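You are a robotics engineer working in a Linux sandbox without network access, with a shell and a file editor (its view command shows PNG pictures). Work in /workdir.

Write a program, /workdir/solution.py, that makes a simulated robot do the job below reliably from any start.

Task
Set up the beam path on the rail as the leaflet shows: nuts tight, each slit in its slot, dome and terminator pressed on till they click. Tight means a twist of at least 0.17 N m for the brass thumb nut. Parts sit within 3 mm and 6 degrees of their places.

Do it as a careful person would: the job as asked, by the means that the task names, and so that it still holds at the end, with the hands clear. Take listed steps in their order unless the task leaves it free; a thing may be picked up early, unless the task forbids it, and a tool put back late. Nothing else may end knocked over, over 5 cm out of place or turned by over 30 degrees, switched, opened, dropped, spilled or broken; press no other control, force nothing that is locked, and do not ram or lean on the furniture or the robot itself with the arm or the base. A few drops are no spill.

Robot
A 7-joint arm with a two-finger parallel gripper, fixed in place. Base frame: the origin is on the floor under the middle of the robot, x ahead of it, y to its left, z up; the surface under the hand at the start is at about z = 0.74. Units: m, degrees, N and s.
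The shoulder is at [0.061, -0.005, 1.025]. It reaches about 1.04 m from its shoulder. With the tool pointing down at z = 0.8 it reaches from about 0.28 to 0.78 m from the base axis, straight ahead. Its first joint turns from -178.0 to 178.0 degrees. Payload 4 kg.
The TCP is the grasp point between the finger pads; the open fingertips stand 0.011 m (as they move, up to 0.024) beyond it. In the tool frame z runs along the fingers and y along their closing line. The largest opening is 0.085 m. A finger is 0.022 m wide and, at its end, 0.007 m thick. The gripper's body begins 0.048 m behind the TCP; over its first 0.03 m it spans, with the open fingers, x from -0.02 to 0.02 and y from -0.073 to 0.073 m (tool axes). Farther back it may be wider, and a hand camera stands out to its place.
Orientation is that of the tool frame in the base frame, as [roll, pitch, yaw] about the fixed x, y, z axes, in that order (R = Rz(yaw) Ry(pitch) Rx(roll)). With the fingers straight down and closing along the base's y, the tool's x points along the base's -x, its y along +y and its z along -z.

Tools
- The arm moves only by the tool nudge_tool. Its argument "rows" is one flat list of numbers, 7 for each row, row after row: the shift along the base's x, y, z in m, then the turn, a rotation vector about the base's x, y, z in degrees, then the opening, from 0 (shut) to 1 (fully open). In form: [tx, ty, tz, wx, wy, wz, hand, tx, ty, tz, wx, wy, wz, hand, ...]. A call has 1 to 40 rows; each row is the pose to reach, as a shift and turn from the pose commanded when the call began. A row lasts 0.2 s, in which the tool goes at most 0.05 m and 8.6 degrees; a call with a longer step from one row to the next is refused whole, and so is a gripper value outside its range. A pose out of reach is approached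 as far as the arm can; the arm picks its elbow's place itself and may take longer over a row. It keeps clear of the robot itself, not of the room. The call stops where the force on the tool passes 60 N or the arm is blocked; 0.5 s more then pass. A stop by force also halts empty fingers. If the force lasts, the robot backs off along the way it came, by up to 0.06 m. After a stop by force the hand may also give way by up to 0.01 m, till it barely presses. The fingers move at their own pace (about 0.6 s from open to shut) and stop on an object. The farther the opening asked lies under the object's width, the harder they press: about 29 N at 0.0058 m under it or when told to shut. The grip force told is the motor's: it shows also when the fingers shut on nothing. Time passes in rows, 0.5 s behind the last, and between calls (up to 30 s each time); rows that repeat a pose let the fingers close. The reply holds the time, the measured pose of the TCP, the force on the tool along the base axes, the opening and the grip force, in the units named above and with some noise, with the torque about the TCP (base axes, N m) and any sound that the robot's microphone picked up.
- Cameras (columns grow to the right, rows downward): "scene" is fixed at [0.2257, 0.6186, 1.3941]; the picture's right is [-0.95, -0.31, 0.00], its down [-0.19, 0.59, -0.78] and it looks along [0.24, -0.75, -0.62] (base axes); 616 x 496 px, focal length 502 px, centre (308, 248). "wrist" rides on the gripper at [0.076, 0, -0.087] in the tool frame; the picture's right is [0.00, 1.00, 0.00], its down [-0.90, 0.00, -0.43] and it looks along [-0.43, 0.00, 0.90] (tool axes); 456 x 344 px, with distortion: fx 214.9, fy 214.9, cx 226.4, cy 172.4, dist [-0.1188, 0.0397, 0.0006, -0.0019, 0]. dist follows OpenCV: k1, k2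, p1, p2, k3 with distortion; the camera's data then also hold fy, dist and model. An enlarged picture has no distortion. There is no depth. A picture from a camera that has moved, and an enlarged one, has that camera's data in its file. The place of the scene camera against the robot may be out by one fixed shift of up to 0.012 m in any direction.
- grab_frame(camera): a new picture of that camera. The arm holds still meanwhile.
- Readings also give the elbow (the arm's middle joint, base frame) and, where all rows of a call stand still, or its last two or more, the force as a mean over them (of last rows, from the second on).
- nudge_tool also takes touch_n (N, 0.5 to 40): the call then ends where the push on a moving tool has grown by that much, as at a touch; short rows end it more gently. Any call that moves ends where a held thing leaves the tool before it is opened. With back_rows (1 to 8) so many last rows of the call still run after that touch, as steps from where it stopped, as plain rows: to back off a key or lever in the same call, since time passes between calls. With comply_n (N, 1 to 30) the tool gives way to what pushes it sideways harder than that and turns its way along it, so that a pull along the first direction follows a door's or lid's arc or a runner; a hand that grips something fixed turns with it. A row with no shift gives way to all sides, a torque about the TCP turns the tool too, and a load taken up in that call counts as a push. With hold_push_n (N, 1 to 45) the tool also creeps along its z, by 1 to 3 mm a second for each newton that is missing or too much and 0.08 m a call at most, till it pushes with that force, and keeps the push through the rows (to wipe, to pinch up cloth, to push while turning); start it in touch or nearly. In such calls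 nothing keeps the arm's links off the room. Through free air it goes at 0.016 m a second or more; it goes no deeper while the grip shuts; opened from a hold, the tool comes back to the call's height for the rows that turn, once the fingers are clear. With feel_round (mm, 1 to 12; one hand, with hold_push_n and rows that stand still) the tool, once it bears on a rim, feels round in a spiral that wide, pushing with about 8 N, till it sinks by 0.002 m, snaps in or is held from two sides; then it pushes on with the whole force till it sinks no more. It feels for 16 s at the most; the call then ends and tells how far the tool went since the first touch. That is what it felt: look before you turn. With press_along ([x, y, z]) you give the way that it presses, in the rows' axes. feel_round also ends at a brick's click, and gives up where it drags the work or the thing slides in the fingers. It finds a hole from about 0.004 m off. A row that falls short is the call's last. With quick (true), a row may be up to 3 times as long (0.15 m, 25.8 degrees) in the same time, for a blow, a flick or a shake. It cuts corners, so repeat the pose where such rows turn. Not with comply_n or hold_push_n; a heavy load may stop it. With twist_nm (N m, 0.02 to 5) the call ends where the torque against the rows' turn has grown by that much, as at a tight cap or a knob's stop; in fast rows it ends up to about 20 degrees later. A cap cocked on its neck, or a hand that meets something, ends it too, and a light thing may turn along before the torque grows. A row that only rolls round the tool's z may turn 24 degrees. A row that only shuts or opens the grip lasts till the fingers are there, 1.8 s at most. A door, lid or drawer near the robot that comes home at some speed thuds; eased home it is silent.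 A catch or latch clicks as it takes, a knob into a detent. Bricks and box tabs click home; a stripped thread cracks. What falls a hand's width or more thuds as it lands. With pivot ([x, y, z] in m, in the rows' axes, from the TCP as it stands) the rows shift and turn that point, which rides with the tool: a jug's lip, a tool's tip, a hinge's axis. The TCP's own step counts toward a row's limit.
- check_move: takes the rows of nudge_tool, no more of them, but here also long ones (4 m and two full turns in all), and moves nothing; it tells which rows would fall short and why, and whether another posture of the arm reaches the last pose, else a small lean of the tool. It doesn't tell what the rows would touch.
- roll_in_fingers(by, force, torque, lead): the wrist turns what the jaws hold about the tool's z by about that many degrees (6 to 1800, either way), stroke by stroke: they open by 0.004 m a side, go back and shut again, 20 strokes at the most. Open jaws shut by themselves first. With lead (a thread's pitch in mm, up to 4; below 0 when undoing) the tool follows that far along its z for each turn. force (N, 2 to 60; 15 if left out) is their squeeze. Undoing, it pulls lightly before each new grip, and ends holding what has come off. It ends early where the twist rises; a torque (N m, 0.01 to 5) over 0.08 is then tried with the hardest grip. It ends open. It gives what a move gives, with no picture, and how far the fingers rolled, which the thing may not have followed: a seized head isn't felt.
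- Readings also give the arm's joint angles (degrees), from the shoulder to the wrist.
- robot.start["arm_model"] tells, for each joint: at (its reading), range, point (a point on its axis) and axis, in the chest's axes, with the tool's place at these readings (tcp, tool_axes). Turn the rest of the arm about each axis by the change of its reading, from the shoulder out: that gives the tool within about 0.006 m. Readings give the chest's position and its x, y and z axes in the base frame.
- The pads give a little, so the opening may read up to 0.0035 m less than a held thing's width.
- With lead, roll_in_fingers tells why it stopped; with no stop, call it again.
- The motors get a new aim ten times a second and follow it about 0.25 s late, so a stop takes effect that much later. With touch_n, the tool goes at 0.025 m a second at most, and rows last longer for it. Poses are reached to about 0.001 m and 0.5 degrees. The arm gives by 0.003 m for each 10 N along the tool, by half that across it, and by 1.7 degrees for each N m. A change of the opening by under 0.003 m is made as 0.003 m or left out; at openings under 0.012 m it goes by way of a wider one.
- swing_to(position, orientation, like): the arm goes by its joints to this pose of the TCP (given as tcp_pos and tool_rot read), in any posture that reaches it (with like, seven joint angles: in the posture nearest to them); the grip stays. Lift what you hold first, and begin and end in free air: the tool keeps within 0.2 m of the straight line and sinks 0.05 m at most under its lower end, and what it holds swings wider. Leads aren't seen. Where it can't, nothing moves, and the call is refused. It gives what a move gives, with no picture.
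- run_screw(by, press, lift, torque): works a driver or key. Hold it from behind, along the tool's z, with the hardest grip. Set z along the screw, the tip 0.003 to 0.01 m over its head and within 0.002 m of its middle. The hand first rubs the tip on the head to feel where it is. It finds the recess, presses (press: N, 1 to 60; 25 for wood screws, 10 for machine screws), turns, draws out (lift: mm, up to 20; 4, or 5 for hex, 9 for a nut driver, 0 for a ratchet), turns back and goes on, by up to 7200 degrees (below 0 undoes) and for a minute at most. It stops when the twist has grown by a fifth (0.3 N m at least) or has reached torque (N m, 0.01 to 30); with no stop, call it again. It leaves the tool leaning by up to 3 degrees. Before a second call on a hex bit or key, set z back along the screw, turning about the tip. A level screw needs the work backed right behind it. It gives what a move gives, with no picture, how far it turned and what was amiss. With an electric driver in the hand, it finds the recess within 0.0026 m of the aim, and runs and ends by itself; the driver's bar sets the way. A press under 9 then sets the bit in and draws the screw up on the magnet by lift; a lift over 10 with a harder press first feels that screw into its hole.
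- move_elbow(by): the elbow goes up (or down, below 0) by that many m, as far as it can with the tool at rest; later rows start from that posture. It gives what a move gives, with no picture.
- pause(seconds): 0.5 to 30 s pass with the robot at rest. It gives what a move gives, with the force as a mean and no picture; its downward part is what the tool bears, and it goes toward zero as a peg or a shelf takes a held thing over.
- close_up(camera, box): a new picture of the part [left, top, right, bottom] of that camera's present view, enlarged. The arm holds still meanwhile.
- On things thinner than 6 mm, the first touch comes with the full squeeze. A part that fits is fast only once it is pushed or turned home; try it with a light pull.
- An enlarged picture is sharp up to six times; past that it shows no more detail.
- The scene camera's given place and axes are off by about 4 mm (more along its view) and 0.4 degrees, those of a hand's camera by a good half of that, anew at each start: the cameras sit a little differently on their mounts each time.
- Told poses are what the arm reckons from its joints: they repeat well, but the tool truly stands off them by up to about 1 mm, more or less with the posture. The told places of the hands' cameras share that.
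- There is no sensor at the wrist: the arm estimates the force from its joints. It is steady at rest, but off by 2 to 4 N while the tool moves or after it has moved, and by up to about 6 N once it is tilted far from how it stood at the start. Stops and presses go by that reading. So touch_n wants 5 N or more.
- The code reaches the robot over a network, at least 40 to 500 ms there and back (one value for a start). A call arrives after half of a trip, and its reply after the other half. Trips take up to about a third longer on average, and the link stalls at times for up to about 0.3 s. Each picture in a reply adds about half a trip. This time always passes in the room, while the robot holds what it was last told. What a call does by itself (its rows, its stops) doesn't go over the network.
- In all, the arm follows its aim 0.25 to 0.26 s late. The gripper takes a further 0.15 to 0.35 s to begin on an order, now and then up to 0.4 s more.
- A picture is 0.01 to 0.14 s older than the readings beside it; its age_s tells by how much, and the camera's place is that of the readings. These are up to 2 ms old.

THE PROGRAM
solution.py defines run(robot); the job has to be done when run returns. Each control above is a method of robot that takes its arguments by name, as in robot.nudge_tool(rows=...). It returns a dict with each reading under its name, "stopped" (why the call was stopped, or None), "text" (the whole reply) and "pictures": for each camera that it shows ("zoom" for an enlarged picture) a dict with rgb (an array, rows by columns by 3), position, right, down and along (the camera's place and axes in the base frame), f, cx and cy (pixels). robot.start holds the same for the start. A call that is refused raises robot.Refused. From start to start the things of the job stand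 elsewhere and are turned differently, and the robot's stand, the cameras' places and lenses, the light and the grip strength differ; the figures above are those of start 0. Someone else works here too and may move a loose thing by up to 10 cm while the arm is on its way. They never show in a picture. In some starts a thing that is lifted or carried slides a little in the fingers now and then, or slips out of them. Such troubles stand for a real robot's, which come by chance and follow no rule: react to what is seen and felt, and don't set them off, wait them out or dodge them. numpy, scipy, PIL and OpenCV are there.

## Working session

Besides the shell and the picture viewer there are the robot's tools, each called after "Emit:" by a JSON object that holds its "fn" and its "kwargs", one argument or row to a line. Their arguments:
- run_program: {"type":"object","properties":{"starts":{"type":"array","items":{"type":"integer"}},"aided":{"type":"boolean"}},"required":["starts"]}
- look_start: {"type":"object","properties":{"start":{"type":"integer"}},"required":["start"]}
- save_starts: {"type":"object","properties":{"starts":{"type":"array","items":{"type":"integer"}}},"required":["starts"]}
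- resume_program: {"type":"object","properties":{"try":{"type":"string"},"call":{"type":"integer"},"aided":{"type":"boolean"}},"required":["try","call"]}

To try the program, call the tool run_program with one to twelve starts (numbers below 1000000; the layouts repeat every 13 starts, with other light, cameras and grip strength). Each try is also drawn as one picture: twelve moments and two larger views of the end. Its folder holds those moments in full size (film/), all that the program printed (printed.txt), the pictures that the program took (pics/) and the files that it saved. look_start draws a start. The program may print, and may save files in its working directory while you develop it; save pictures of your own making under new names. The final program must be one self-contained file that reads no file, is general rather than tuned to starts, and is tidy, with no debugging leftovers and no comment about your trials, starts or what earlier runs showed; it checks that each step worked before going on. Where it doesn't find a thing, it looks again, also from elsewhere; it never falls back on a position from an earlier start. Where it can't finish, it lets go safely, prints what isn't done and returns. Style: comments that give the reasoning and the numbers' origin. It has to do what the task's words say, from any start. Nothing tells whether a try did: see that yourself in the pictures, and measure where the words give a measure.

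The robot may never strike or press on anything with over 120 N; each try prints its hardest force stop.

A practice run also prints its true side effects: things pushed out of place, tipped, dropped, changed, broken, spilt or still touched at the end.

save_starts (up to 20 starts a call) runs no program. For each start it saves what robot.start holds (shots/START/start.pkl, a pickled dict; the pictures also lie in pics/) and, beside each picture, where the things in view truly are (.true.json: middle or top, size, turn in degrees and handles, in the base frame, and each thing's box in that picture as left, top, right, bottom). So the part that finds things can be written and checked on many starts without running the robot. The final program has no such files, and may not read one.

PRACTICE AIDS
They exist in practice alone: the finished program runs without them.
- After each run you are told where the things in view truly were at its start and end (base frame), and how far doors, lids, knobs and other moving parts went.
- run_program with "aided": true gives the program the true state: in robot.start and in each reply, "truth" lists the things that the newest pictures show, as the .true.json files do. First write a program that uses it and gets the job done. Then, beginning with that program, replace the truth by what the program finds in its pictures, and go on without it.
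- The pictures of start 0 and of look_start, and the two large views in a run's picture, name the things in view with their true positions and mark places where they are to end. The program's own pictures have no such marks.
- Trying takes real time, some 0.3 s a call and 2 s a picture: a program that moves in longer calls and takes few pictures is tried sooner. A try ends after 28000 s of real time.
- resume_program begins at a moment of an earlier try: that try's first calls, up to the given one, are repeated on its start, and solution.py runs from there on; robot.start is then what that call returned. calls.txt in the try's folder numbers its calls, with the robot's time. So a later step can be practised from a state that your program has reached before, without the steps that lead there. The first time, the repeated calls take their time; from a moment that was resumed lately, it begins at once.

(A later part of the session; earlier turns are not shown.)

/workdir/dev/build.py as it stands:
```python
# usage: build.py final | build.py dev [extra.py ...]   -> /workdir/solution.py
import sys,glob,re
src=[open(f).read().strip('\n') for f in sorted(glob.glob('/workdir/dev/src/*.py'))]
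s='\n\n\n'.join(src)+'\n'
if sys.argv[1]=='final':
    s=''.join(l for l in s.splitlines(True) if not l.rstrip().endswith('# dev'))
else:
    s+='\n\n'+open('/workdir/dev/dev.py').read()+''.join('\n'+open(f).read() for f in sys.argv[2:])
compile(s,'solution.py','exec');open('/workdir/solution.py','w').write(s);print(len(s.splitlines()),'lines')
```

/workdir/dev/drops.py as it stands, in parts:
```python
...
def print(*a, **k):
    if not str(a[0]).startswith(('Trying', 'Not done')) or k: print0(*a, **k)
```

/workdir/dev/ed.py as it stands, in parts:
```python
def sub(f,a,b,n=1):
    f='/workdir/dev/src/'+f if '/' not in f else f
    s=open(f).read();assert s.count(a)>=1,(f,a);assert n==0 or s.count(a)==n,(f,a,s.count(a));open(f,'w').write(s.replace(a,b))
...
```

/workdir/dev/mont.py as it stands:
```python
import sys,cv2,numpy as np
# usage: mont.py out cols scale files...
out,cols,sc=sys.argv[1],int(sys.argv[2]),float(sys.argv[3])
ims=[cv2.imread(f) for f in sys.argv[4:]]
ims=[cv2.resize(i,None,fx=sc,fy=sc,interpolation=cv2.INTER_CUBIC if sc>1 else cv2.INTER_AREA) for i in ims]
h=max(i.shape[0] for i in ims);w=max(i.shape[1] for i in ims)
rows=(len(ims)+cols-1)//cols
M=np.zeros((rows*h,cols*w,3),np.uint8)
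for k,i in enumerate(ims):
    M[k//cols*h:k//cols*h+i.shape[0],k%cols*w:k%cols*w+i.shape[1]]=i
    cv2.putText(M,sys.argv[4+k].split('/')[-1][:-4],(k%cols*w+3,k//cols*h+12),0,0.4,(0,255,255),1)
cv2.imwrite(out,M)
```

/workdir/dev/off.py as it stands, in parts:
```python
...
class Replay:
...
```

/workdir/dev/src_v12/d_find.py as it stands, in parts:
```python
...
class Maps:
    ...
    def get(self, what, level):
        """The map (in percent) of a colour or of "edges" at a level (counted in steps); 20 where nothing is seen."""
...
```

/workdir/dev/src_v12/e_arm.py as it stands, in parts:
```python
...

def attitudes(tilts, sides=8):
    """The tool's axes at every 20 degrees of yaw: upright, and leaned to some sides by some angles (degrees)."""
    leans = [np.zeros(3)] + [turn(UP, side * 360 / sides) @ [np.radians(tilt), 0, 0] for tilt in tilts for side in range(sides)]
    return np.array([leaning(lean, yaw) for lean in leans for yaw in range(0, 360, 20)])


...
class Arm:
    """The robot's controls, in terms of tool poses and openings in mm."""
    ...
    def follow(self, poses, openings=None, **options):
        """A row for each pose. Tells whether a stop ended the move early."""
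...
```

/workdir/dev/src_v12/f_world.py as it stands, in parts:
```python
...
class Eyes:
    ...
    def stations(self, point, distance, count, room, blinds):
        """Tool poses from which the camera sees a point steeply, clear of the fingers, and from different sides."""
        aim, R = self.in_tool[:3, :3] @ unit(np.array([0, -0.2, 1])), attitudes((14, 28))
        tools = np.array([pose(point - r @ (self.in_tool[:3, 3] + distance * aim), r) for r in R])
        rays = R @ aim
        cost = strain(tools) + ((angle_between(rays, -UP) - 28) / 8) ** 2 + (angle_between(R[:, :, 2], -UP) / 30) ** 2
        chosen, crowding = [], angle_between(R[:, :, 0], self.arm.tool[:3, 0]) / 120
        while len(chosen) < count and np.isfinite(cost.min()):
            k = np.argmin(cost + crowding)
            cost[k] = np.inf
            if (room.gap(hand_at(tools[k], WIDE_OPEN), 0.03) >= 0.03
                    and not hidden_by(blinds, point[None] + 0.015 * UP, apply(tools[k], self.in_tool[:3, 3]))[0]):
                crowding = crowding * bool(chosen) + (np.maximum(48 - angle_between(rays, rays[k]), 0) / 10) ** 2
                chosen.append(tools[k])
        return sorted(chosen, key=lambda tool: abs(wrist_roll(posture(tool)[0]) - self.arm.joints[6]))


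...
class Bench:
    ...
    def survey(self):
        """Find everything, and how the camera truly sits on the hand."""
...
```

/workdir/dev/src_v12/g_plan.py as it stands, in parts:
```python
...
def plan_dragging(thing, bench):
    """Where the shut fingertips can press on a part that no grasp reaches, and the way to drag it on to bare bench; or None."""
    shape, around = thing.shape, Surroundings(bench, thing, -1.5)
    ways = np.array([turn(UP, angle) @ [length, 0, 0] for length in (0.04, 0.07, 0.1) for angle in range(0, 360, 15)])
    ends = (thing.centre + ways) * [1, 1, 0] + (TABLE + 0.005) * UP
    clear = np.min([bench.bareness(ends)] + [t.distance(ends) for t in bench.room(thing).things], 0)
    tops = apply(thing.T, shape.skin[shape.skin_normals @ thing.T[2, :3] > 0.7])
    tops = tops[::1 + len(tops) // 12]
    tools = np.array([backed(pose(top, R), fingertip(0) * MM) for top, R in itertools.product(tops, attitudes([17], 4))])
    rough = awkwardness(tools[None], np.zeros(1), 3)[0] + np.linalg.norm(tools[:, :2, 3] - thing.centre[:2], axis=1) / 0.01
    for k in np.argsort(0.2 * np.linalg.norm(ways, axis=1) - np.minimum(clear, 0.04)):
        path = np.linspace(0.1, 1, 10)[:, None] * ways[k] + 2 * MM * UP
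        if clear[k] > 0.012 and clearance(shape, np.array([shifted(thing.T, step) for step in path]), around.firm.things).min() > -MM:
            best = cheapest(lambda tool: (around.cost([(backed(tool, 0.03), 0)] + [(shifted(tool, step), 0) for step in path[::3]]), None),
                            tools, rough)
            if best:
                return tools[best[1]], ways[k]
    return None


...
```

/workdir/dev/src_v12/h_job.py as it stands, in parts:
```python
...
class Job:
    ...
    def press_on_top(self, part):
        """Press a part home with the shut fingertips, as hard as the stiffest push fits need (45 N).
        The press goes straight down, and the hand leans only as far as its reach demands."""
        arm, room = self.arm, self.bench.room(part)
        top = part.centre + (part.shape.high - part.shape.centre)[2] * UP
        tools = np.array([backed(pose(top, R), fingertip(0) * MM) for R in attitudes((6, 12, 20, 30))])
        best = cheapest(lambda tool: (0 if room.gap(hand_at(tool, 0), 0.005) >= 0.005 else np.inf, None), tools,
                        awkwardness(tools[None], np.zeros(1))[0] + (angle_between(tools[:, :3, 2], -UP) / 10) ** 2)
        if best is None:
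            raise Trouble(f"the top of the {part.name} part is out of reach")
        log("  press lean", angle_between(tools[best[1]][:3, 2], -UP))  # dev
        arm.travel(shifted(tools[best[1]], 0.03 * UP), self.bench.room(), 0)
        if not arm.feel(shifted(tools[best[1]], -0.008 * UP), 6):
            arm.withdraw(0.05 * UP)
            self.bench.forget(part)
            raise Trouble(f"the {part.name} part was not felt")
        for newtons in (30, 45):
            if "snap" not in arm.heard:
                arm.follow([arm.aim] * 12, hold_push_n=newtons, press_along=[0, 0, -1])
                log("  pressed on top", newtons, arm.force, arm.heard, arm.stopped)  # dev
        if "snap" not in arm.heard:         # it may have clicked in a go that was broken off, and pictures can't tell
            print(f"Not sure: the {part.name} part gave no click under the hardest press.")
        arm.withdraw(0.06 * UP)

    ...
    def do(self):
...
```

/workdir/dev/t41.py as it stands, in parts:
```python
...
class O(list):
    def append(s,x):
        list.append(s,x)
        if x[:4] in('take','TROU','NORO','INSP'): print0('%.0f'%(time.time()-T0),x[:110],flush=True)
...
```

Emit:
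{"fn": "run_program", "kwargs": {
  "starts": [81,83,84,85]
}}

```text
start 81: the program crashed; ended at 88 s after 61 calls; force stops 0; side effects: none; picture: runs/041_start81/film.png
truly, at the start (base frame, m): alignment rail middle [0.56, -0.165, 0.788], turned -88.0 degrees; silver slit holder middle [0.445, 0.219, 0.772], turned -93.0 degrees; sample stage middle [0.448, 0.116, 0.762], turned -93.0 degrees; teal slit holder middle [0.595, 0.21, 0.772], turned -93.0 degrees; strip detector middle [0.588, 0.106, 0.783], turned -93.0 degrees; brass scatter screen middle [0.535, 0.161, 0.774], turned -93.0 degrees; orange foil cassette middle [0.533, -0.5, 0.774], turned -90.0 degrees; red divergence slit middle [0.641, -0.467, 0.763], turned -22.0 degrees; yellow beam mask middle [0.326, -0.503, 0.763], turned -170.0 degrees; blue guard slit middle [0.625, -0.519, 0.763], turned -164.0 degrees; green receiving slit middle [0.37, -0.407, 0.763], turned -71.0 degrees; white beta filter middle [0.526, -0.401, 0.758], turned 92.0 degrees; purple attenuator middle [0.477, -0.54, 0.774], turned -90.0 degrees; orange foil cassette middle [0.588, -0.507, 0.763], turned -102.0 degrees; pink powder mount middle [0.45, -0.363, 0.747], turned -122.0 degrees; brass thumb nut middle [0.371, -0.445, 0.755], turned 90.0 degrees
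truly, at the end (base frame, m): alignment rail middle [0.56, -0.165, 0.788], turned -88.0 degrees; silver slit holder middle [0.445, 0.219, 0.772], turned -93.0 degrees; sample stage middle [0.448, 0.116, 0.762], turned -93.0 degrees; teal slit holder middle [0.595, 0.21, 0.772], turned -93.0 degrees; strip detector middle [0.588, 0.106, 0.783], turned -93.0 degrees; orange foil cassette middle [0.533, -0.5, 0.774], turned -90.0 degrees; red divergence slit middle [0.641, -0.467, 0.763], turned -22.0 degrees; yellow beam mask middle [0.326, -0.503, 0.763], turned -170.0 degrees; blue guard slit middle [0.625, -0.519, 0.763], turned -164.0 degrees; green receiving slit middle [0.37, -0.407, 0.763], turned -71.0 degrees; white beta filter middle [0.526, -0.401, 0.758], turned 92.0 degrees; purple attenuator middle [0.477, -0.54, 0.774], turned -90.0 degrees; orange foil cassette middle [0.588, -0.507, 0.763], turned -102.0 degrees; pink powder mount middle [0.45, -0.363, 0.747], turned -122.0 degrees; brass thumb nut middle [0.371, -0.445, 0.755], turned 90.0 degrees; brass thumb nut middle [0.53, -0.629, 0.749], turned -99.0 degrees
Traceback (most recent call last):
  File "solution.py", line 2681, in run
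    stage()
    ~~~~~^^
  File "solution.py", line 2650, in do
    self.bench.survey()
    ~~~~~~~~~~~~~~~~~^^
  File "solution.py", line 1758, in survey
    self.take_stock(scan, centre, half + 0.05, SMALL if half > 0.2 else LARGE)
    ~~~~~~~~~~~~~~~^^^^^^^^^^^^^^^^^^^^^^^^^^^^^^^^^^^^^^^^^^^^^^^^^^^^^^^^^^^
  File "solution.py", line 1852, in take_stock
    accept(candidates(kind), SURE + 0.05)
           ~~~~~~~~~~^^^^^^
  File "solution.py", line 1826, in candidates
    return by_outline(kind)
  File "solution.py", line 1822, in by_outline
    return [find_by_outline(kind, maps, views, self.things(), self.last_poses(kind), hints, rating)]
            ~~~~~~~~~~~~~~~^^^^^^^^^^^^^^^^^^^^^^^^^^^^^^^^^^^^^^^^^^^^^^^^^^^^^^^^^^^^^^^^^^^^^^^^
  File "solution.py", line 1226, in find_by_outline
    found.append(best_pose(kind, spot, views, others, vague=True))
                 ~~~~~~~~~^^^^^^^^^^^^^^^^^^^^^^^^^^^^^^^^^^^^^^^
  File "solution.py", line 1084, in best_pose
    R = np.concatenate([attitudes(kind), resting[:, :3, :3]])
                        ~~~~~~~~~^^^^^^
  File "solution.py", line 1336, in attitudes
    leans = [np.zeros(3)] + [turn(UP, side * 360 / sides) @ [np.radians(tilt), 0, 0] for tilt in tilts for side in range(sides)]
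                                                             ~~~~~~~~~~^^^^^^
TypeError: ufunc 'radians' not supported for the input types, and the inputs could not be safely coerced to any supported types according to the casting rule ''safe''

start 83: the program crashed; ended at 94 s after 60 calls; force stops 0; side effects: none; picture: runs/041_start83/film.png
truly, at the start (base frame, m): alignment rail middle [0.533, -0.197, 0.788], turned 146.0 degrees; silver slit holder middle [0.431, 0.207, 0.772], turned -88.0 degrees; sample stage middle [0.474, 0.063, 0.761], turned 168.0 degrees; teal slit holder middle [0.581, 0.213, 0.772], turned -88.0 degrees; strip detector middle [0.584, 0.109, 0.783], turned -88.0 degrees; brass scatter screen middle [0.525, 0.159, 0.774], turned -88.0 degrees; orange foil cassette middle [0.527, -0.425, 0.771], turned 72.0 degrees; red divergence slit middle [0.586, -0.463, 0.763], turned -18.0 degrees; yellow beam mask middle [0.487, -0.632, 0.763], turned -67.0 degrees; blue guard slit middle [0.483, -0.423, 0.771], turned 117.0 degrees; green receiving slit middle [0.477, -0.58, 0.774], turned -90.0 degrees; white beta filter middle [0.622, -0.528, 0.763], turned -106.0 degrees; purple attenuator middle [0.477, -0.54, 0.774], turned -90.0 degrees; orange foil cassette middle [0.477, -0.5, 0.774], turned -90.0 degrees; pink powder mount middle [0.42, -0.465, 0.755], turned -90.0 degrees; brass thumb nut middle [0.424, -0.629, 0.749], turned -141.0 degrees
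truly, at the end (base frame, m): alignment rail middle [0.533, -0.197, 0.788], turned 146.0 degrees; silver slit holder middle [0.431, 0.207, 0.772], turned -88.0 degrees; sample stage middle [0.474, 0.063, 0.761], turned 168.0 degrees; teal slit holder middle [0.581, 0.213, 0.772], turned -88.0 degrees; strip detector middle [0.584, 0.109, 0.783], turned -88.0 degrees; brass scatter screen middle [0.525, 0.159, 0.774], turned -88.0 degrees; orange foil cassette middle [0.527, -0.425, 0.771], turned 72.0 degrees; red divergence slit middle [0.586, -0.463, 0.763], turned -18.0 degrees; yellow beam mask middle [0.487, -0.632, 0.763], turned -67.0 degrees; blue guard slit middle [0.483, -0.423, 0.771], turned 117.0 degrees; green receiving slit middle [0.477, -0.58, 0.774], turned -90.0 degrees; white beta filter middle [0.622, -0.528, 0.763], turned -106.0 degrees; purple attenuator middle [0.477, -0.54, 0.774], turned -90.0 degrees; orange foil cassette middle [0.477, -0.5, 0.774], turned -90.0 degrees; pink powder mount middle [0.42, -0.465, 0.755], turned -90.0 degrees; brass thumb nut middle [0.424, -0.629, 0.749], turned -141.0 degrees
Traceback (most recent call last):
  File "solution.py", line 2681, in run
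    stage()
    ~~~~~^^
  File "solution.py", line 2650, in do
    self.bench.survey()
    ~~~~~~~~~~~~~~~~~^^
  File "solution.py", line 1758, in survey
    self.take_stock(scan, centre, half + 0.05, SMALL if half > 0.2 else LARGE)
    ~~~~~~~~~~~~~~~^^^^^^^^^^^^^^^^^^^^^^^^^^^^^^^^^^^^^^^^^^^^^^^^^^^^^^^^^^^
  File "solution.py", line 1852, in take_stock
    accept(candidates(kind), SURE + 0.05)
           ~~~~~~~~~~^^^^^^
  File "solution.py", line 1826, in candidates
    return by_outline(kind)
  File "solution.py", line 1822, in by_outline
    return [find_by_outline(kind, maps, views, self.things(), self.last_poses(kind), hints, rating)]
            ~~~~~~~~~~~~~~~^^^^^^^^^^^^^^^^^^^^^^^^^^^^^^^^^^^^^^^^^^^^^^^^^^^^^^^^^^^^^^^^^^^^^^^^
  File "solution.py", line 1226, in find_by_outline
    found.append(best_pose(kind, spot, views, others, vague=True))
                 ~~~~~~~~~^^^^^^^^^^^^^^^^^^^^^^^^^^^^^^^^^^^^^^^
  File "solution.py", line 1084, in best_pose
    R = np.concatenate([attitudes(kind), resting[:, :3, :3]])
                        ~~~~~~~~~^^^^^^
  File "solution.py", line 1336, in attitudes
    leans = [np.zeros(3)] + [turn(UP, side * 360 / sides) @ [np.radians(tilt), 0, 0] for tilt in tilts for side in range(sides)]
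                                                             ~~~~~~~~~~^^^^^^
TypeError: ufunc 'radians' not supported for the input types, and the inputs could not be safely coerced to any supported types according to the casting rule ''safe''

start 84: the program crashed; ended at 89 s after 59 calls; force stops 0; side effects: none; picture: runs/041_start84/film.png
truly, at the start (base frame, m): alignment rail middle [0.554, -0.159, 0.788], turned -88.0 degrees; silver slit holder middle [0.43, 0.21, 0.772], turned -90.0 degrees; sample stage middle [0.439, -0.03, 0.754], turned -3.0 degrees; teal slit holder middle [0.58, 0.21, 0.772], turned -90.0 degrees; strip detector middle [0.58, 0.106, 0.783], turned -90.0 degrees; brass scatter screen middle [0.523, 0.158, 0.774], turned -90.0 degrees; orange foil cassette middle [0.61, -0.475, 0.763], turned -19.0 degrees; red divergence slit middle [0.533, -0.54, 0.774], turned -90.0 degrees; yellow beam mask middle [0.396, -0.555, 0.771], turned 155.0 degrees; blue guard slit middle [0.533, -0.46, 0.774], turned -90.0 degrees; green receiving slit middle [0.543, -0.603, 0.771], turned 89.0 degrees; white beta filter middle [0.619, -0.524, 0.763], turned -154.0 degrees; purple attenuator middle [0.479, -0.375, 0.744], turned -79.0 degrees; orange foil cassette middle [0.582, -0.541, 0.763], turned -17.0 degrees; pink powder mount middle [0.42, -0.465, 0.755], turned -90.0 degrees; brass thumb nut middle [0.342, -0.427, 0.755], turned -76.0 degrees
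truly, at the end (base frame, m): alignment rail middle [0.554, -0.159, 0.788], turned -88.0 degrees; silver slit holder middle [0.43, 0.21, 0.772], turned -90.0 degrees; sample stage middle [0.439, -0.03, 0.754], turned -3.0 degrees; teal slit holder middle [0.58, 0.21, 0.772], turned -90.0 degrees; strip detector middle [0.58, 0.106, 0.783], turned -90.0 degrees; brass scatter screen middle [0.523, 0.158, 0.774], turned -90.0 degrees; orange foil cassette middle [0.61, -0.475, 0.763], turned -19.0 degrees; red divergence slit middle [0.533, -0.54, 0.774], turned -90.0 degrees; yellow beam mask middle [0.396, -0.555, 0.771], turned 155.0 degrees; blue guard slit middle [0.533, -0.46, 0.774], turned -90.0 degrees; green receiving slit middle [0.543, -0.603, 0.771], turned 89.0 degrees; white beta filter middle [0.619, -0.524, 0.763], turned -154.0 degrees; purple attenuator middle [0.479, -0.375, 0.744], turned -79.0 degrees; orange foil cassette middle [0.582, -0.541, 0.763], turned -17.0 degrees; pink powder mount middle [0.42, -0.465, 0.755], turned -90.0 degrees; brass thumb nut middle [0.342, -0.427, 0.755], turned -76.0 degrees
Traceback (most recent call last):
  File "solution.py", line 2681, in run
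    stage()
    ~~~~~^^
  File "solution.py", line 2650, in do
    self.bench.survey()
    ~~~~~~~~~~~~~~~~~^^
  File "solution.py", line 1758, in survey
    self.take_stock(scan, centre, half + 0.05, SMALL if half > 0.2 else LARGE)
    ~~~~~~~~~~~~~~~^^^^^^^^^^^^^^^^^^^^^^^^^^^^^^^^^^^^^^^^^^^^^^^^^^^^^^^^^^^
  File "solution.py", line 1852, in take_stock
    accept(candidates(kind), SURE + 0.05)
           ~~~~~~~~~~^^^^^^
  File "solution.py", line 1826, in candidates
    return by_outline(kind)
  File "solution.py", line 1822, in by_outline
    return [find_by_outline(kind, maps, views, self.things(), self.last_poses(kind), hints, rating)]
            ~~~~~~~~~~~~~~~^^^^^^^^^^^^^^^^^^^^^^^^^^^^^^^^^^^^^^^^^^^^^^^^^^^^^^^^^^^^^^^^^^^^^^^^
  File "solution.py", line 1226, in find_by_outline
    found.append(best_pose(kind, spot, views, others, vague=True))
                 ~~~~~~~~~^^^^^^^^^^^^^^^^^^^^^^^^^^^^^^^^^^^^^^^
  File "solution.py", line 1084, in best_pose
    R = np.concatenate([attitudes(kind), resting[:, :3, :3]])
                        ~~~~~~~~~^^^^^^
  File "solution.py", line 1336, in attitudes
    leans = [np.zeros(3)] + [turn(UP, side * 360 / sides) @ [np.radians(tilt), 0, 0] for tilt in tilts for side in range(sides)]
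                                                             ~~~~~~~~~~^^^^^^
TypeError: ufunc 'radians' not supported for the input types, and the inputs could not be safely coerced to any supported types according to the casting rule ''safe''

start 85: the program crashed; ended at 113 s after 61 calls; force stops 0; side effects: none; picture: runs/041_start85/film.png
truly, at the start (base frame, m): alignment rail middle [0.449, 0.438, 0.788], turned -41.0 degrees; silver slit holder middle [0.077, 0.606, 0.772], turned -47.0 degrees; sample stage middle [0.153, 0.537, 0.762], turned -47.0 degrees; teal slit holder middle [0.187, 0.708, 0.772], turned -47.0 degrees; strip detector middle [0.257, 0.632, 0.783], turned -47.0 degrees; brass scatter screen middle [0.18, 0.631, 0.774], turned -47.0 degrees; orange foil cassette middle [0.548, 0.198, 0.755], turned -136.0 degrees; red divergence slit middle [0.733, 0.231, 0.763], turned -52.0 degrees; yellow beam mask middle [0.763, 0.056, 0.744], turned -48.0 degrees; blue guard slit middle [0.631, 0.193, 0.774], turned -45.0 degrees; green receiving slit middle [0.589, -0.022, 0.771], turned -52.0 degrees; white beta filter middle [0.685, 0.228, 0.763], turned 157.0 degrees; purple attenuator middle [0.624, 0.119, 0.773], turned 122.0 degrees; orange foil cassette middle [0.722, 0.275, 0.763], turned 106.0 degrees; pink powder mount middle [0.555, 0.11, 0.755], turned -45.0 degrees; brass thumb nut middle [0.502, 0.132, 0.749], turned 85.0 degrees
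truly, at the end (base frame, m): alignment rail middle [0.449, 0.438, 0.788], turned -41.0 degrees; silver slit holder middle [0.077, 0.606, 0.772], turned -47.0 degrees; sample stage middle [0.153, 0.537, 0.762], turned -47.0 degrees; teal slit holder middle [0.187, 0.708, 0.772], turned -47.0 degrees; strip detector middle [0.257, 0.632, 0.783], turned -47.0 degrees; brass scatter screen middle [0.18, 0.631, 0.774], turned -47.0 degrees; orange foil cassette middle [0.548, 0.198, 0.755], turned -136.0 degrees; red divergence slit middle [0.733, 0.231, 0.763], turned -52.0 degrees; yellow beam mask middle [0.763, 0.056, 0.744], turned -48.0 degrees; blue guard slit middle [0.631, 0.193, 0.774], turned -45.0 degrees; green receiving slit middle [0.589, -0.022, 0.771], turned -52.0 degrees; white beta filter middle [0.685, 0.228, 0.763], turned 157.0 degrees; purple attenuator middle [0.624, 0.119, 0.773], turned 122.0 degrees; orange foil cassette middle [0.722, 0.275, 0.763], turned 106.0 degrees; pink powder mount middle [0.555, 0.11, 0.755], turned -45.0 degrees; brass thumb nut middle [0.502, 0.132, 0.749], turned 85.0 degrees
Traceback (most recent call last):
  File "solution.py", line 2681, in run
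    stage()
    ~~~~~^^
  File "solution.py", line 2650, in do
    self.bench.survey()
    ~~~~~~~~~~~~~~~~~^^
  File "solution.py", line 1758, in survey
    self.take_stock(scan, centre, half + 0.05, SMALL if half > 0.2 else LARGE)
    ~~~~~~~~~~~~~~~^^^^^^^^^^^^^^^^^^^^^^^^^^^^^^^^^^^^^^^^^^^^^^^^^^^^^^^^^^^
  File "solution.py", line 1852, in take_stock
    accept(candidates(kind), SURE + 0.05)
           ~~~~~~~~~~^^^^^^
  File "solution.py", line 1826, in candidates
    return by_outline(kind)
  File "solution.py", line 1822, in by_outline
    return [find_by_outline(kind, maps, views, self.things(), self.last_poses(kind), hints, rating)]
            ~~~~~~~~~~~~~~~^^^^^^^^^^^^^^^^^^^^^^^^^^^^^^^^^^^^^^^^^^^^^^^^^^^^^^^^^^^^^^^^^^^^^^^^
  File "solution.py", line 1226, in find_by_outline
    found.append(best_pose(kind, spot, views, others, vague=True))
                 ~~~~~~~~~^^^^^^^^^^^^^^^^^^^^^^^^^^^^^^^^^^^^^^^
  File "solution.py", line 1084, in best_pose
    R = np.concatenate([attitudes(kind), resting[:, :3, :3]])
                        ~~~~~~~~~^^^^^^
  File "solution.py", line 1336, in attitudes
    leans = [np.zeros(3)] + [turn(UP, side * 360 / sides) @ [np.radians(tilt), 0, 0] for tilt in tilts for side in range(sides)]
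                                                             ~~~~~~~~~~^^^^^^
TypeError: ufunc 'radians' not supported for the input types, and the inputs could not be safely coerced to any supported types according to the casting rule ''safe''
```

```bash
cd /workdir && python3 - <<'EOF'
exec(open('/workdir/dev/ed.py').read())
sub('e_arm.py','def attitudes(tilts','def leanings(tilts')
sub('f_world.py','attitudes((14, 28))','leanings((14, 28))')
sub('g_plan.py','attitudes([17], 4)','leanings([17], 4)')
sub('h_job.py','attitudes((6, 12, 20, 30))','leanings((6, 12, 20, 30))')
sub('/workdir/dev/build.py',"compile(s,'solution.py','exec');","""if sys.argv[1]=='final':
    import ast,builtins,collections,symtable
    tree=ast.parse(s)
    for scope in [tree]+[n for n in tree.body if isinstance(n,ast.ClassDef)]:
        names=[n.name for n in scope.body if isinstance(n,(ast.FunctionDef,ast.ClassDef))]+[t.id for n in scope.body if isinstance(n,ast.Assign) for x in n.targets for t in ast.walk(x) if isinstance(t,ast.Name)]
        dup=[n for n,c in collections.Counter(names).items() if c>1];assert not dup,dup
    top=symtable.symtable(s,'solution.py','exec');known={x.get_name() for x in top.get_symbols() if x.is_assigned() or x.is_imported()}|set(dir(builtins))
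    def walk(t):
        yield t
        for c in t.get_children(): yield from walk(c)
    used={x.get_name() for t in walk(top) for x in t.get_symbols() if x.is_global() and x.is_referenced()}
    assert not used-known,used-known
    print('unused:',sorted(known-used-set(dir(builtins))))
compile(s,'solution.py','exec');""")
EOF
grep -n "attitudes\|leanings" dev/src/*.py | cut -c1-150; python3 dev/build.py final; cat dev/replay.py | head -30; ls -la runs/03*/calls.pkl runs/02*/calls.pkl
```

```text
dev/src/d_find.py:75:def attitudes(kind):
dev/src/d_find.py:240:    R = np.concatenate([attitudes(kind), resting[:, :3, :3]])
dev/src/e_arm.py:84:def leanings(tilts, sides=8):
dev/src/f_world.py:34:        aim, R = self.in_tool[:3, :3] @ unit(np.array([0, -0.2, 1])), leanings((14, 28))
dev/src/g_plan.py:191:    tools = np.array([backed(pose(top, R), fingertip(0) * MM) for top, R in itertools.product(tops, leanings([17], 4))])
dev/src/h_job.py:365:        tools = np.array([backed(pose(top, R), fingertip(0) * MM) for R in leanings((6, 12, 20, 30))])
unused: ['run', 'slit_shape']
2688 lines
# replays recorded calls of a run with another closing order
import pickle, numpy as np
RUN, FIRST, LAST, ASKED = '026_start32', 413, 416, @ASKED@
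def run(robot):
    f = open(f'/workdir/runs/{RUN}/calls.pkl', 'rb'); R = []
    while len(R) <= LAST:
        r = pickle.load(f)
        if not isinstance(r[2], str): R.append(r[:2])
    for name, a in R[FIRST:LAST + 1]:
        if name == 'nudge_tool':
            rows = np.reshape(a['rows'], (-1, 7)); rows[:, 6] = ASKED / 85; a = {**a, 'rows': rows.ravel().tolist()}
        r = getattr(robot, name)(**a)
        if name == 'nudge_tool': print(r['clock'], r['tcp_pos'], r['grip_width'], r['grasp_force'], r['stopped'], r.get('heard'))
    r = robot.pause(seconds=2); print(r.get('heard'))
    robot.grab_frame(camera='wrist')
-rw-r--r-- 1 agent agent  1449426 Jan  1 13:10 runs/021_start3/calls.pkl
-rw-r--r-- 1 agent agent 23381167 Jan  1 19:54 runs/025_start10/calls.pkl
-rw-r--r-- 1 agent agent 36784217 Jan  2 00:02 runs/031_start37/calls.pkl
-rw-r--r-- 1 agent agent  4816316 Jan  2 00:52 runs/032_start37/calls.pkl
```

```bash
cd /workdir && cat > dev/t81.py <<'EOF'
exec(open('/workdir/dev/off.py').read())
rb=Replay('031_start37');job=Job(rb)
try: job.do()
except Replay.End as e: print('end:',e)
print(rb.k,len(rb.c),[t.name for t in job.bench.loose],[t.name for t in job.bench.mounted])
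t=next(t for t in job.bench.loose if t.name=='red');print(plan_dragging(t,job.bench))
EOF
export OMP_NUM_THREADS=1 OPENBLAS_NUM_THREADS=1; time timeout 500 python3 dev/t81.py; timeout 70 python3 dev/t80.py | grep -c "dome lean.*term lean"
```

```text
end: call 41: recorded close_up, asked nudge_tool
41 195 [] []
39Traceback (most recent call last):
  File "/workdir/dev/t81.py", line 6, in <module>
    t=next(t for t in job.bench.loose if t.name=='red');print(plan_dragging(t,job.bench))
StopIteration

real	0m16.444s
user	0m15.515s
sys	0m2.015s
```

```bash
cd /workdir && cat > dev/t81.py <<'EOF'
import sys
exec(open('/workdir/dev/off.py').read().replace('dev/src/',sys.argv[1]+'/'))
class Lenient(Replay):
    """Moves are skipped; pictures come in the recorded order, with the readings that went with them."""
    def __getattr__(s,name):
        def call(**a):
            while s.c[s.k+1][0] not in('close_up','grab_frame'):
                s.k+=1
                if not isinstance(s.c[s.k][2],str): s.last=s.c[s.k][2]
            if name in('close_up','grab_frame'):
                s.k+=1;return s.c[s.k][2]
            s.asked.append((name,len(a.get('rows',[]))//7,np.round(a.get('rows',[0])[-7:],3).tolist()));return s.last
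        return call
rb=Lenient('031_start37');rb.asked=[];job=Job(rb)
Arm.move=lambda self,*legs:self.follow([T for p in legs for T in p])
job.bench.survey()
import hashlib
print(rb.k,[(t.name,round(float(t.likeness),2)) for t in job.bench.loose],hashlib.md5(repr(rb.asked).encode()).hexdigest())
t=next(t for t in job.bench.loose if t.name=='red');p=plan_dragging(t,job.bench);print(p and (p[0][:3,3],p[1]))
EOF
export OMP_NUM_THREADS=1 OPENBLAS_NUM_THREADS=1; (timeout 500 python3 dev/t81.py dev/src_v11 > /tmp/a.txt 2>&1 &  timeout 500 python3 dev/t81.py dev/src > /tmp/b.txt 2>&1; wait); cat /tmp/a.txt /tmp/b.txt
```

```text
62 [('teal', 0.64), ('detector', 0.55), ('stage', 0.59), ('screen', 0.5), ('silver', 0.48), ('red', 0.72), ('blue', 0.7), ('green', 0.66), ('purple', 0.66), ('orange', 0.7), ('orange', 0.7), ('powder', 0.7), ('dome', 0.67), ('yellow', 0.65), ('nut', 0.75), ('nut', 0.74), ('nut', 0.7), ('nut', 0.55), ('terminator', 0.59), ('white', 0.59)] b3480623468a0d6323f7ab4aa9529adb
None
62 [('teal', 0.64), ('detector', 0.55), ('stage', 0.59), ('screen', 0.5), ('silver', 0.48), ('red', 0.72), ('blue', 0.7), ('green', 0.66), ('purple', 0.66), ('orange', 0.7), ('orange', 0.7), ('powder', 0.7), ('dome', 0.67), ('yellow', 0.65), ('nut', 0.75), ('nut', 0.74), ('nut', 0.7), ('nut', 0.55), ('terminator', 0.59), ('white', 0.59)] b3480623468a0d6323f7ab4aa9529adb
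None
```

```bash
cd /workdir && python3 dev/build.py final && rm -rf dev/src_v12 && cp -r dev/src dev/src_v12 && md5sum solution.py
```

```text
unused: ['run', 'slit_shape']
2688 lines
d7e4b6df7ef74a46c55e22ce5c5b6f3a  solution.py
```

Emit:
{"fn": "run_program", "kwargs": {
  "starts": [86,87,88,89]
}}

```text
start 86: the program ran to its end; ended at 1883 s after 669 calls; force stops 0; side effects: none; picture: runs/042_start86/film.png
truly, at the start (base frame, m): alignment rail middle [0.677, -0.108, 0.788], turned -89.0 degrees; silver slit holder middle [0.525, 0.276, 0.772], turned -90.0 degrees; sample stage middle [0.533, 0.173, 0.762], turned -90.0 degrees; teal slit holder middle [0.675, 0.275, 0.772], turned -90.0 degrees; strip detector middle [0.674, 0.171, 0.783], turned -90.0 degrees; brass scatter screen middle [0.617, 0.223, 0.774], turned -90.0 degrees; orange foil cassette middle [0.579, -0.337, 0.755], turned 156.0 degrees; red divergence slit middle [0.638, -0.372, 0.771], turned 87.0 degrees; yellow beam mask middle [0.496, -0.527, 0.771], turned -100.0 degrees; blue guard slit middle [0.743, -0.442, 0.763], turned 71.0 degrees; green receiving slit middle [0.591, -0.601, 0.744], turned -90.0 degrees; white beta filter middle [0.709, -0.45, 0.763], turned 179.0 degrees; purple attenuator middle [0.672, -0.498, 0.763], turned 167.0 degrees; orange foil cassette middle [0.577, -0.45, 0.774], turned -90.0 degrees; pink powder mount middle [0.52, -0.415, 0.755], turned -90.0 degrees; brass thumb nut middle [0.454, -0.378, 0.755], turned 90.0 degrees
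truly, at the end (base frame, m): alignment rail middle [0.677, -0.108, 0.788], turned -89.0 degrees; silver slit holder middle [0.679, -0.005, 0.784], turned -89.0 degrees; sample stage middle [0.689, -0.102, 0.774], turned -89.0 degrees; teal slit holder middle [0.681, -0.199, 0.784], turned -89.0 degrees; strip detector middle [0.682, -0.292, 0.795], turned -89.0 degrees; brass scatter screen middle [0.714, -0.102, 0.794], turned -89.0 degrees; orange foil cassette middle [0.697, -0.232, 0.803], turned -90.0 degrees; red divergence slit middle [0.694, 0.003, 0.803], turned 91.0 degrees; yellow beam mask middle [0.694, -0.02, 0.803], turned -89.0 degrees; blue guard slit middle [0.695, -0.044, 0.803], turned 91.0 degrees; green receiving slit middle [0.696, -0.16, 0.803], turned -89.0 degrees; white beta filter middle [0.696, -0.185, 0.803], turned 91.0 degrees; purple attenuator middle [0.697, -0.208, 0.803], turned 91.0 degrees; orange foil cassette middle [0.694, 0.029, 0.803], turned -88.0 degrees; pink powder mount middle [0.695, -0.103, 0.791], turned 0.0 degrees; brass thumb nut middle [0.638, -0.2, 0.775], turned 15.0 degrees
Trying again: the fingers did not close properly on the terminator part.
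Trying again: the fingers did not close properly on the terminator part.
Trying again: the fingers did not close properly on the terminator part.
The beam path is set up.

start 87: the program ran to its end; ended at 1870 s after 621 calls; force stops 0; side effects: none; picture: runs/042_start87/film.png
truly, at the start (base frame, m): alignment rail middle [0.54, -0.17, 0.788], turned -90.0 degrees; silver slit holder middle [0.45, 0.221, 0.772], turned -93.0 degrees; sample stage middle [0.453, 0.118, 0.762], turned -93.0 degrees; teal slit holder middle [0.599, 0.213, 0.772], turned -93.0 degrees; strip detector middle [0.594, 0.109, 0.783], turned -93.0 degrees; brass scatter screen middle [0.539, 0.164, 0.774], turned -93.0 degrees; orange foil cassette middle [0.591, -0.524, 0.763], turned -5.0 degrees; red divergence slit middle [0.555, -0.475, 0.77], turned 0.0 degrees; yellow beam mask middle [0.533, -0.58, 0.774], turned -90.0 degrees; blue guard slit middle [0.521, -0.405, 0.766], turned -180.0 degrees; green receiving slit middle [0.367, -0.488, 0.771], turned -8.0 degrees; white beta filter middle [0.623, -0.482, 0.763], turned -99.0 degrees; purple attenuator middle [0.566, -0.414, 0.763], turned 83.0 degrees; orange foil cassette middle [0.477, -0.5, 0.774], turned -90.0 degrees; pink powder mount middle [0.359, -0.271, 0.747], turned 127.0 degrees; brass thumb nut middle [0.332, -0.468, 0.749], turned -137.0 degrees
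truly, at the end (base frame, m): alignment rail middle [0.54, -0.17, 0.788], turned -90.0 degrees; silver slit holder middle [0.543, -0.067, 0.784], turned -90.0 degrees; sample stage middle [0.552, -0.164, 0.774], turned -90.0 degrees; teal slit holder middle [0.542, -0.262, 0.784], turned -90.0 degrees; strip detector middle [0.542, -0.354, 0.795], turned -90.0 degrees; brass scatter screen middle [0.576, -0.164, 0.794], turned -90.0 degrees; orange foil cassette middle [0.558, -0.295, 0.803], turned -90.0 degrees; red divergence slit middle [0.558, -0.058, 0.803], turned 90.0 degrees; yellow beam mask middle [0.558, -0.082, 0.803], turned -90.0 degrees; blue guard slit middle [0.558, -0.105, 0.803], turned -90.0 degrees; green receiving slit middle [0.557, -0.223, 0.803], turned -90.0 degrees; white beta filter middle [0.557, -0.246, 0.803], turned -90.0 degrees; purple attenuator middle [0.558, -0.27, 0.803], turned 90.0 degrees; orange foil cassette middle [0.557, -0.033, 0.803], turned -90.0 degrees; pink powder mount middle [0.558, -0.164, 0.791], turned 136.0 degrees; brass thumb nut middle [0.499, -0.165, 0.775], turned 175.0 degrees
Trying again: the purple part slipped out of the fingers.
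The beam path is set up.

start 88: the program ran to its end; ended at 1929 s after 594 calls; force stops 0; side effects: none; picture: runs/042_start88/film.png
truly, at the start (base frame, m): alignment rail middle [0.504, -0.112, 0.788], turned -92.0 degrees; silver slit holder middle [0.394, 0.271, 0.772], turned -93.0 degrees; sample stage middle [0.398, 0.168, 0.762], turned -93.0 degrees; teal slit holder middle [0.544, 0.264, 0.772], turned -93.0 degrees; strip detector middle [0.539, 0.16, 0.783], turned -93.0 degrees; brass scatter screen middle [0.485, 0.214, 0.774], turned -93.0 degrees; orange foil cassette middle [0.501, -0.349, 0.763], turned 88.0 degrees; red divergence slit middle [0.536, -0.403, 0.763], turned -84.0 degrees; yellow beam mask middle [0.451, -0.567, 0.771], turned -11.0 degrees; blue guard slit middle [0.577, -0.492, 0.763], turned -68.0 degrees; green receiving slit middle [0.329, -0.328, 0.744], turned 114.0 degrees; white beta filter middle [0.525, -0.488, 0.763], turned 24.0 degrees; purple attenuator middle [0.58, -0.418, 0.763], turned -171.0 degrees; orange foil cassette middle [0.427, -0.45, 0.774], turned -90.0 degrees; pink powder mount middle [0.382, -0.398, 0.755], turned -1.0 degrees; brass thumb nut middle [0.277, -0.487, 0.747], turned 69.0 degrees
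truly, at the end (base frame, m): alignment rail middle [0.504, -0.113, 0.788], turned -92.0 degrees; silver slit holder middle [0.511, -0.01, 0.784], turned -92.0 degrees; sample stage middle [0.516, -0.107, 0.774], turned -92.0 degrees; teal slit holder middle [0.503, -0.204, 0.784], turned -92.0 degrees; strip detector middle [0.5, -0.296, 0.795], turned -92.0 degrees; brass scatter screen middle [0.541, -0.108, 0.794], turned -92.0 degrees; orange foil cassette middle [0.517, -0.238, 0.803], turned 87.0 degrees; red divergence slit middle [0.526, -0.002, 0.803], turned 88.0 degrees; yellow beam mask middle [0.525, -0.026, 0.803], turned 87.0 degrees; blue guard slit middle [0.525, -0.049, 0.803], turned -93.0 degrees; green receiving slit middle [0.52, -0.166, 0.803], turned -93.0 degrees; white beta filter middle [0.519, -0.189, 0.803], turned 86.0 degrees; purple attenuator middle [0.518, -0.213, 0.803], turned 87.0 degrees; orange foil cassette middle [0.527, 0.023, 0.803], turned -92.0 degrees; pink powder mount middle [0.522, -0.107, 0.791], turned 5.0 degrees; brass thumb nut middle [0.464, -0.105, 0.775], turned 4.0 degrees
Trying again: the orange part has shifted.
The beam path is set up.

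start 89: the program ran to its end; ended at 1571 s after 525 calls; force stops 0; side effects: none; picture: runs/042_start89/film.png
truly, at the start (base frame, m): alignment rail middle [0.521, -0.165, 0.788], turned -95.0 degrees; silver slit holder middle [0.399, 0.229, 0.772], turned -90.0 degrees; sample stage middle [0.408, 0.126, 0.762], turned -90.0 degrees; teal slit holder middle [0.549, 0.229, 0.772], turned -90.0 degrees; strip detector middle [0.549, 0.125, 0.783], turned -90.0 degrees; brass scatter screen middle [0.492, 0.177, 0.774], turned -90.0 degrees; orange foil cassette middle [0.557, -0.46, 0.763], turned 146.0 degrees; red divergence slit middle [0.483, -0.54, 0.774], turned -90.0 degrees; yellow beam mask middle [0.455, -0.604, 0.77], turned -152.0 degrees; blue guard slit middle [0.483, -0.46, 0.774], turned -90.0 degrees; green receiving slit middle [0.387, -0.615, 0.771], turned 27.0 degrees; white beta filter middle [0.558, -0.529, 0.763], turned 146.0 degrees; purple attenuator middle [0.428, -0.435, 0.771], turned -88.0 degrees; orange foil cassette middle [0.52, -0.526, 0.763], turned 176.0 degrees; pink powder mount middle [0.391, -0.356, 0.747], turned -95.0 degrees; brass thumb nut middle [0.302, -0.411, 0.749], turned 0.0 degrees
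truly, at the end (base frame, m): alignment rail middle [0.521, -0.165, 0.788], turned -95.0 degrees; silver slit holder middle [0.533, -0.063, 0.784], turned -95.0 degrees; sample stage middle [0.534, -0.161, 0.774], turned -95.0 degrees; teal slit holder middle [0.516, -0.256, 0.784], turned -95.0 degrees; strip detector middle [0.507, -0.349, 0.795], turned -95.0 degrees; brass scatter screen middle [0.558, -0.163, 0.794], turned -95.0 degrees; orange foil cassette middle [0.551, -0.031, 0.803], turned -95.0 degrees; red divergence slit middle [0.549, -0.055, 0.803], turned -95.0 degrees; yellow beam mask middle [0.547, -0.079, 0.803], turned -96.0 degrees; blue guard slit middle [0.545, -0.102, 0.803], turned -95.0 degrees; green receiving slit middle [0.534, -0.219, 0.803], turned -95.0 degrees; white beta filter middle [0.532, -0.243, 0.803], turned 84.0 degrees; purple attenuator middle [0.53, -0.266, 0.803], turned -95.0 degrees; orange foil cassette middle [0.528, -0.291, 0.803], turned 85.0 degrees; pink powder mount middle [0.54, -0.16, 0.791], turned -172.0 degrees; brass thumb nut middle [0.464, -0.341, 0.775], turned 57.0 degrees
The beam path is set up.
```

```bash
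cd /workdir && cat dev/endpics.py && mkdir -p pics && python3 dev/endpics.py pics/end42.png runs/042_start86 runs/042_start87 runs/042_start88 runs/042_start89 && ls -la pics/end42.png; ls runs/042_start86 runs/042_start86/pics | tail -8
```

```text
# usage: endpics.py out run_dir...   the rail's two ends from the review's three stations, one row a try
import sys,glob,subprocess
files=[]
for d in sys.argv[2:]:
    z=sorted(glob.glob(d+'/pics/*_zoom.png'),key=lambda f:int(f.split('/')[-1].split('_')[0]))
    files+=[z[k] for k in (-12,-8,-4,-3,-9,-1)]
subprocess.run(['python3','/workdir/dev/mont.py',sys.argv[1],'6','0.6']+files)
-rw-r--r-- 1 agent agent 2153698 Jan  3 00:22 pics/end42.png
723_zoom.json
723_zoom.png
724_zoom.json
724_zoom.png
725_zoom.json
725_zoom.png
726_zoom.json
726_zoom.png
```

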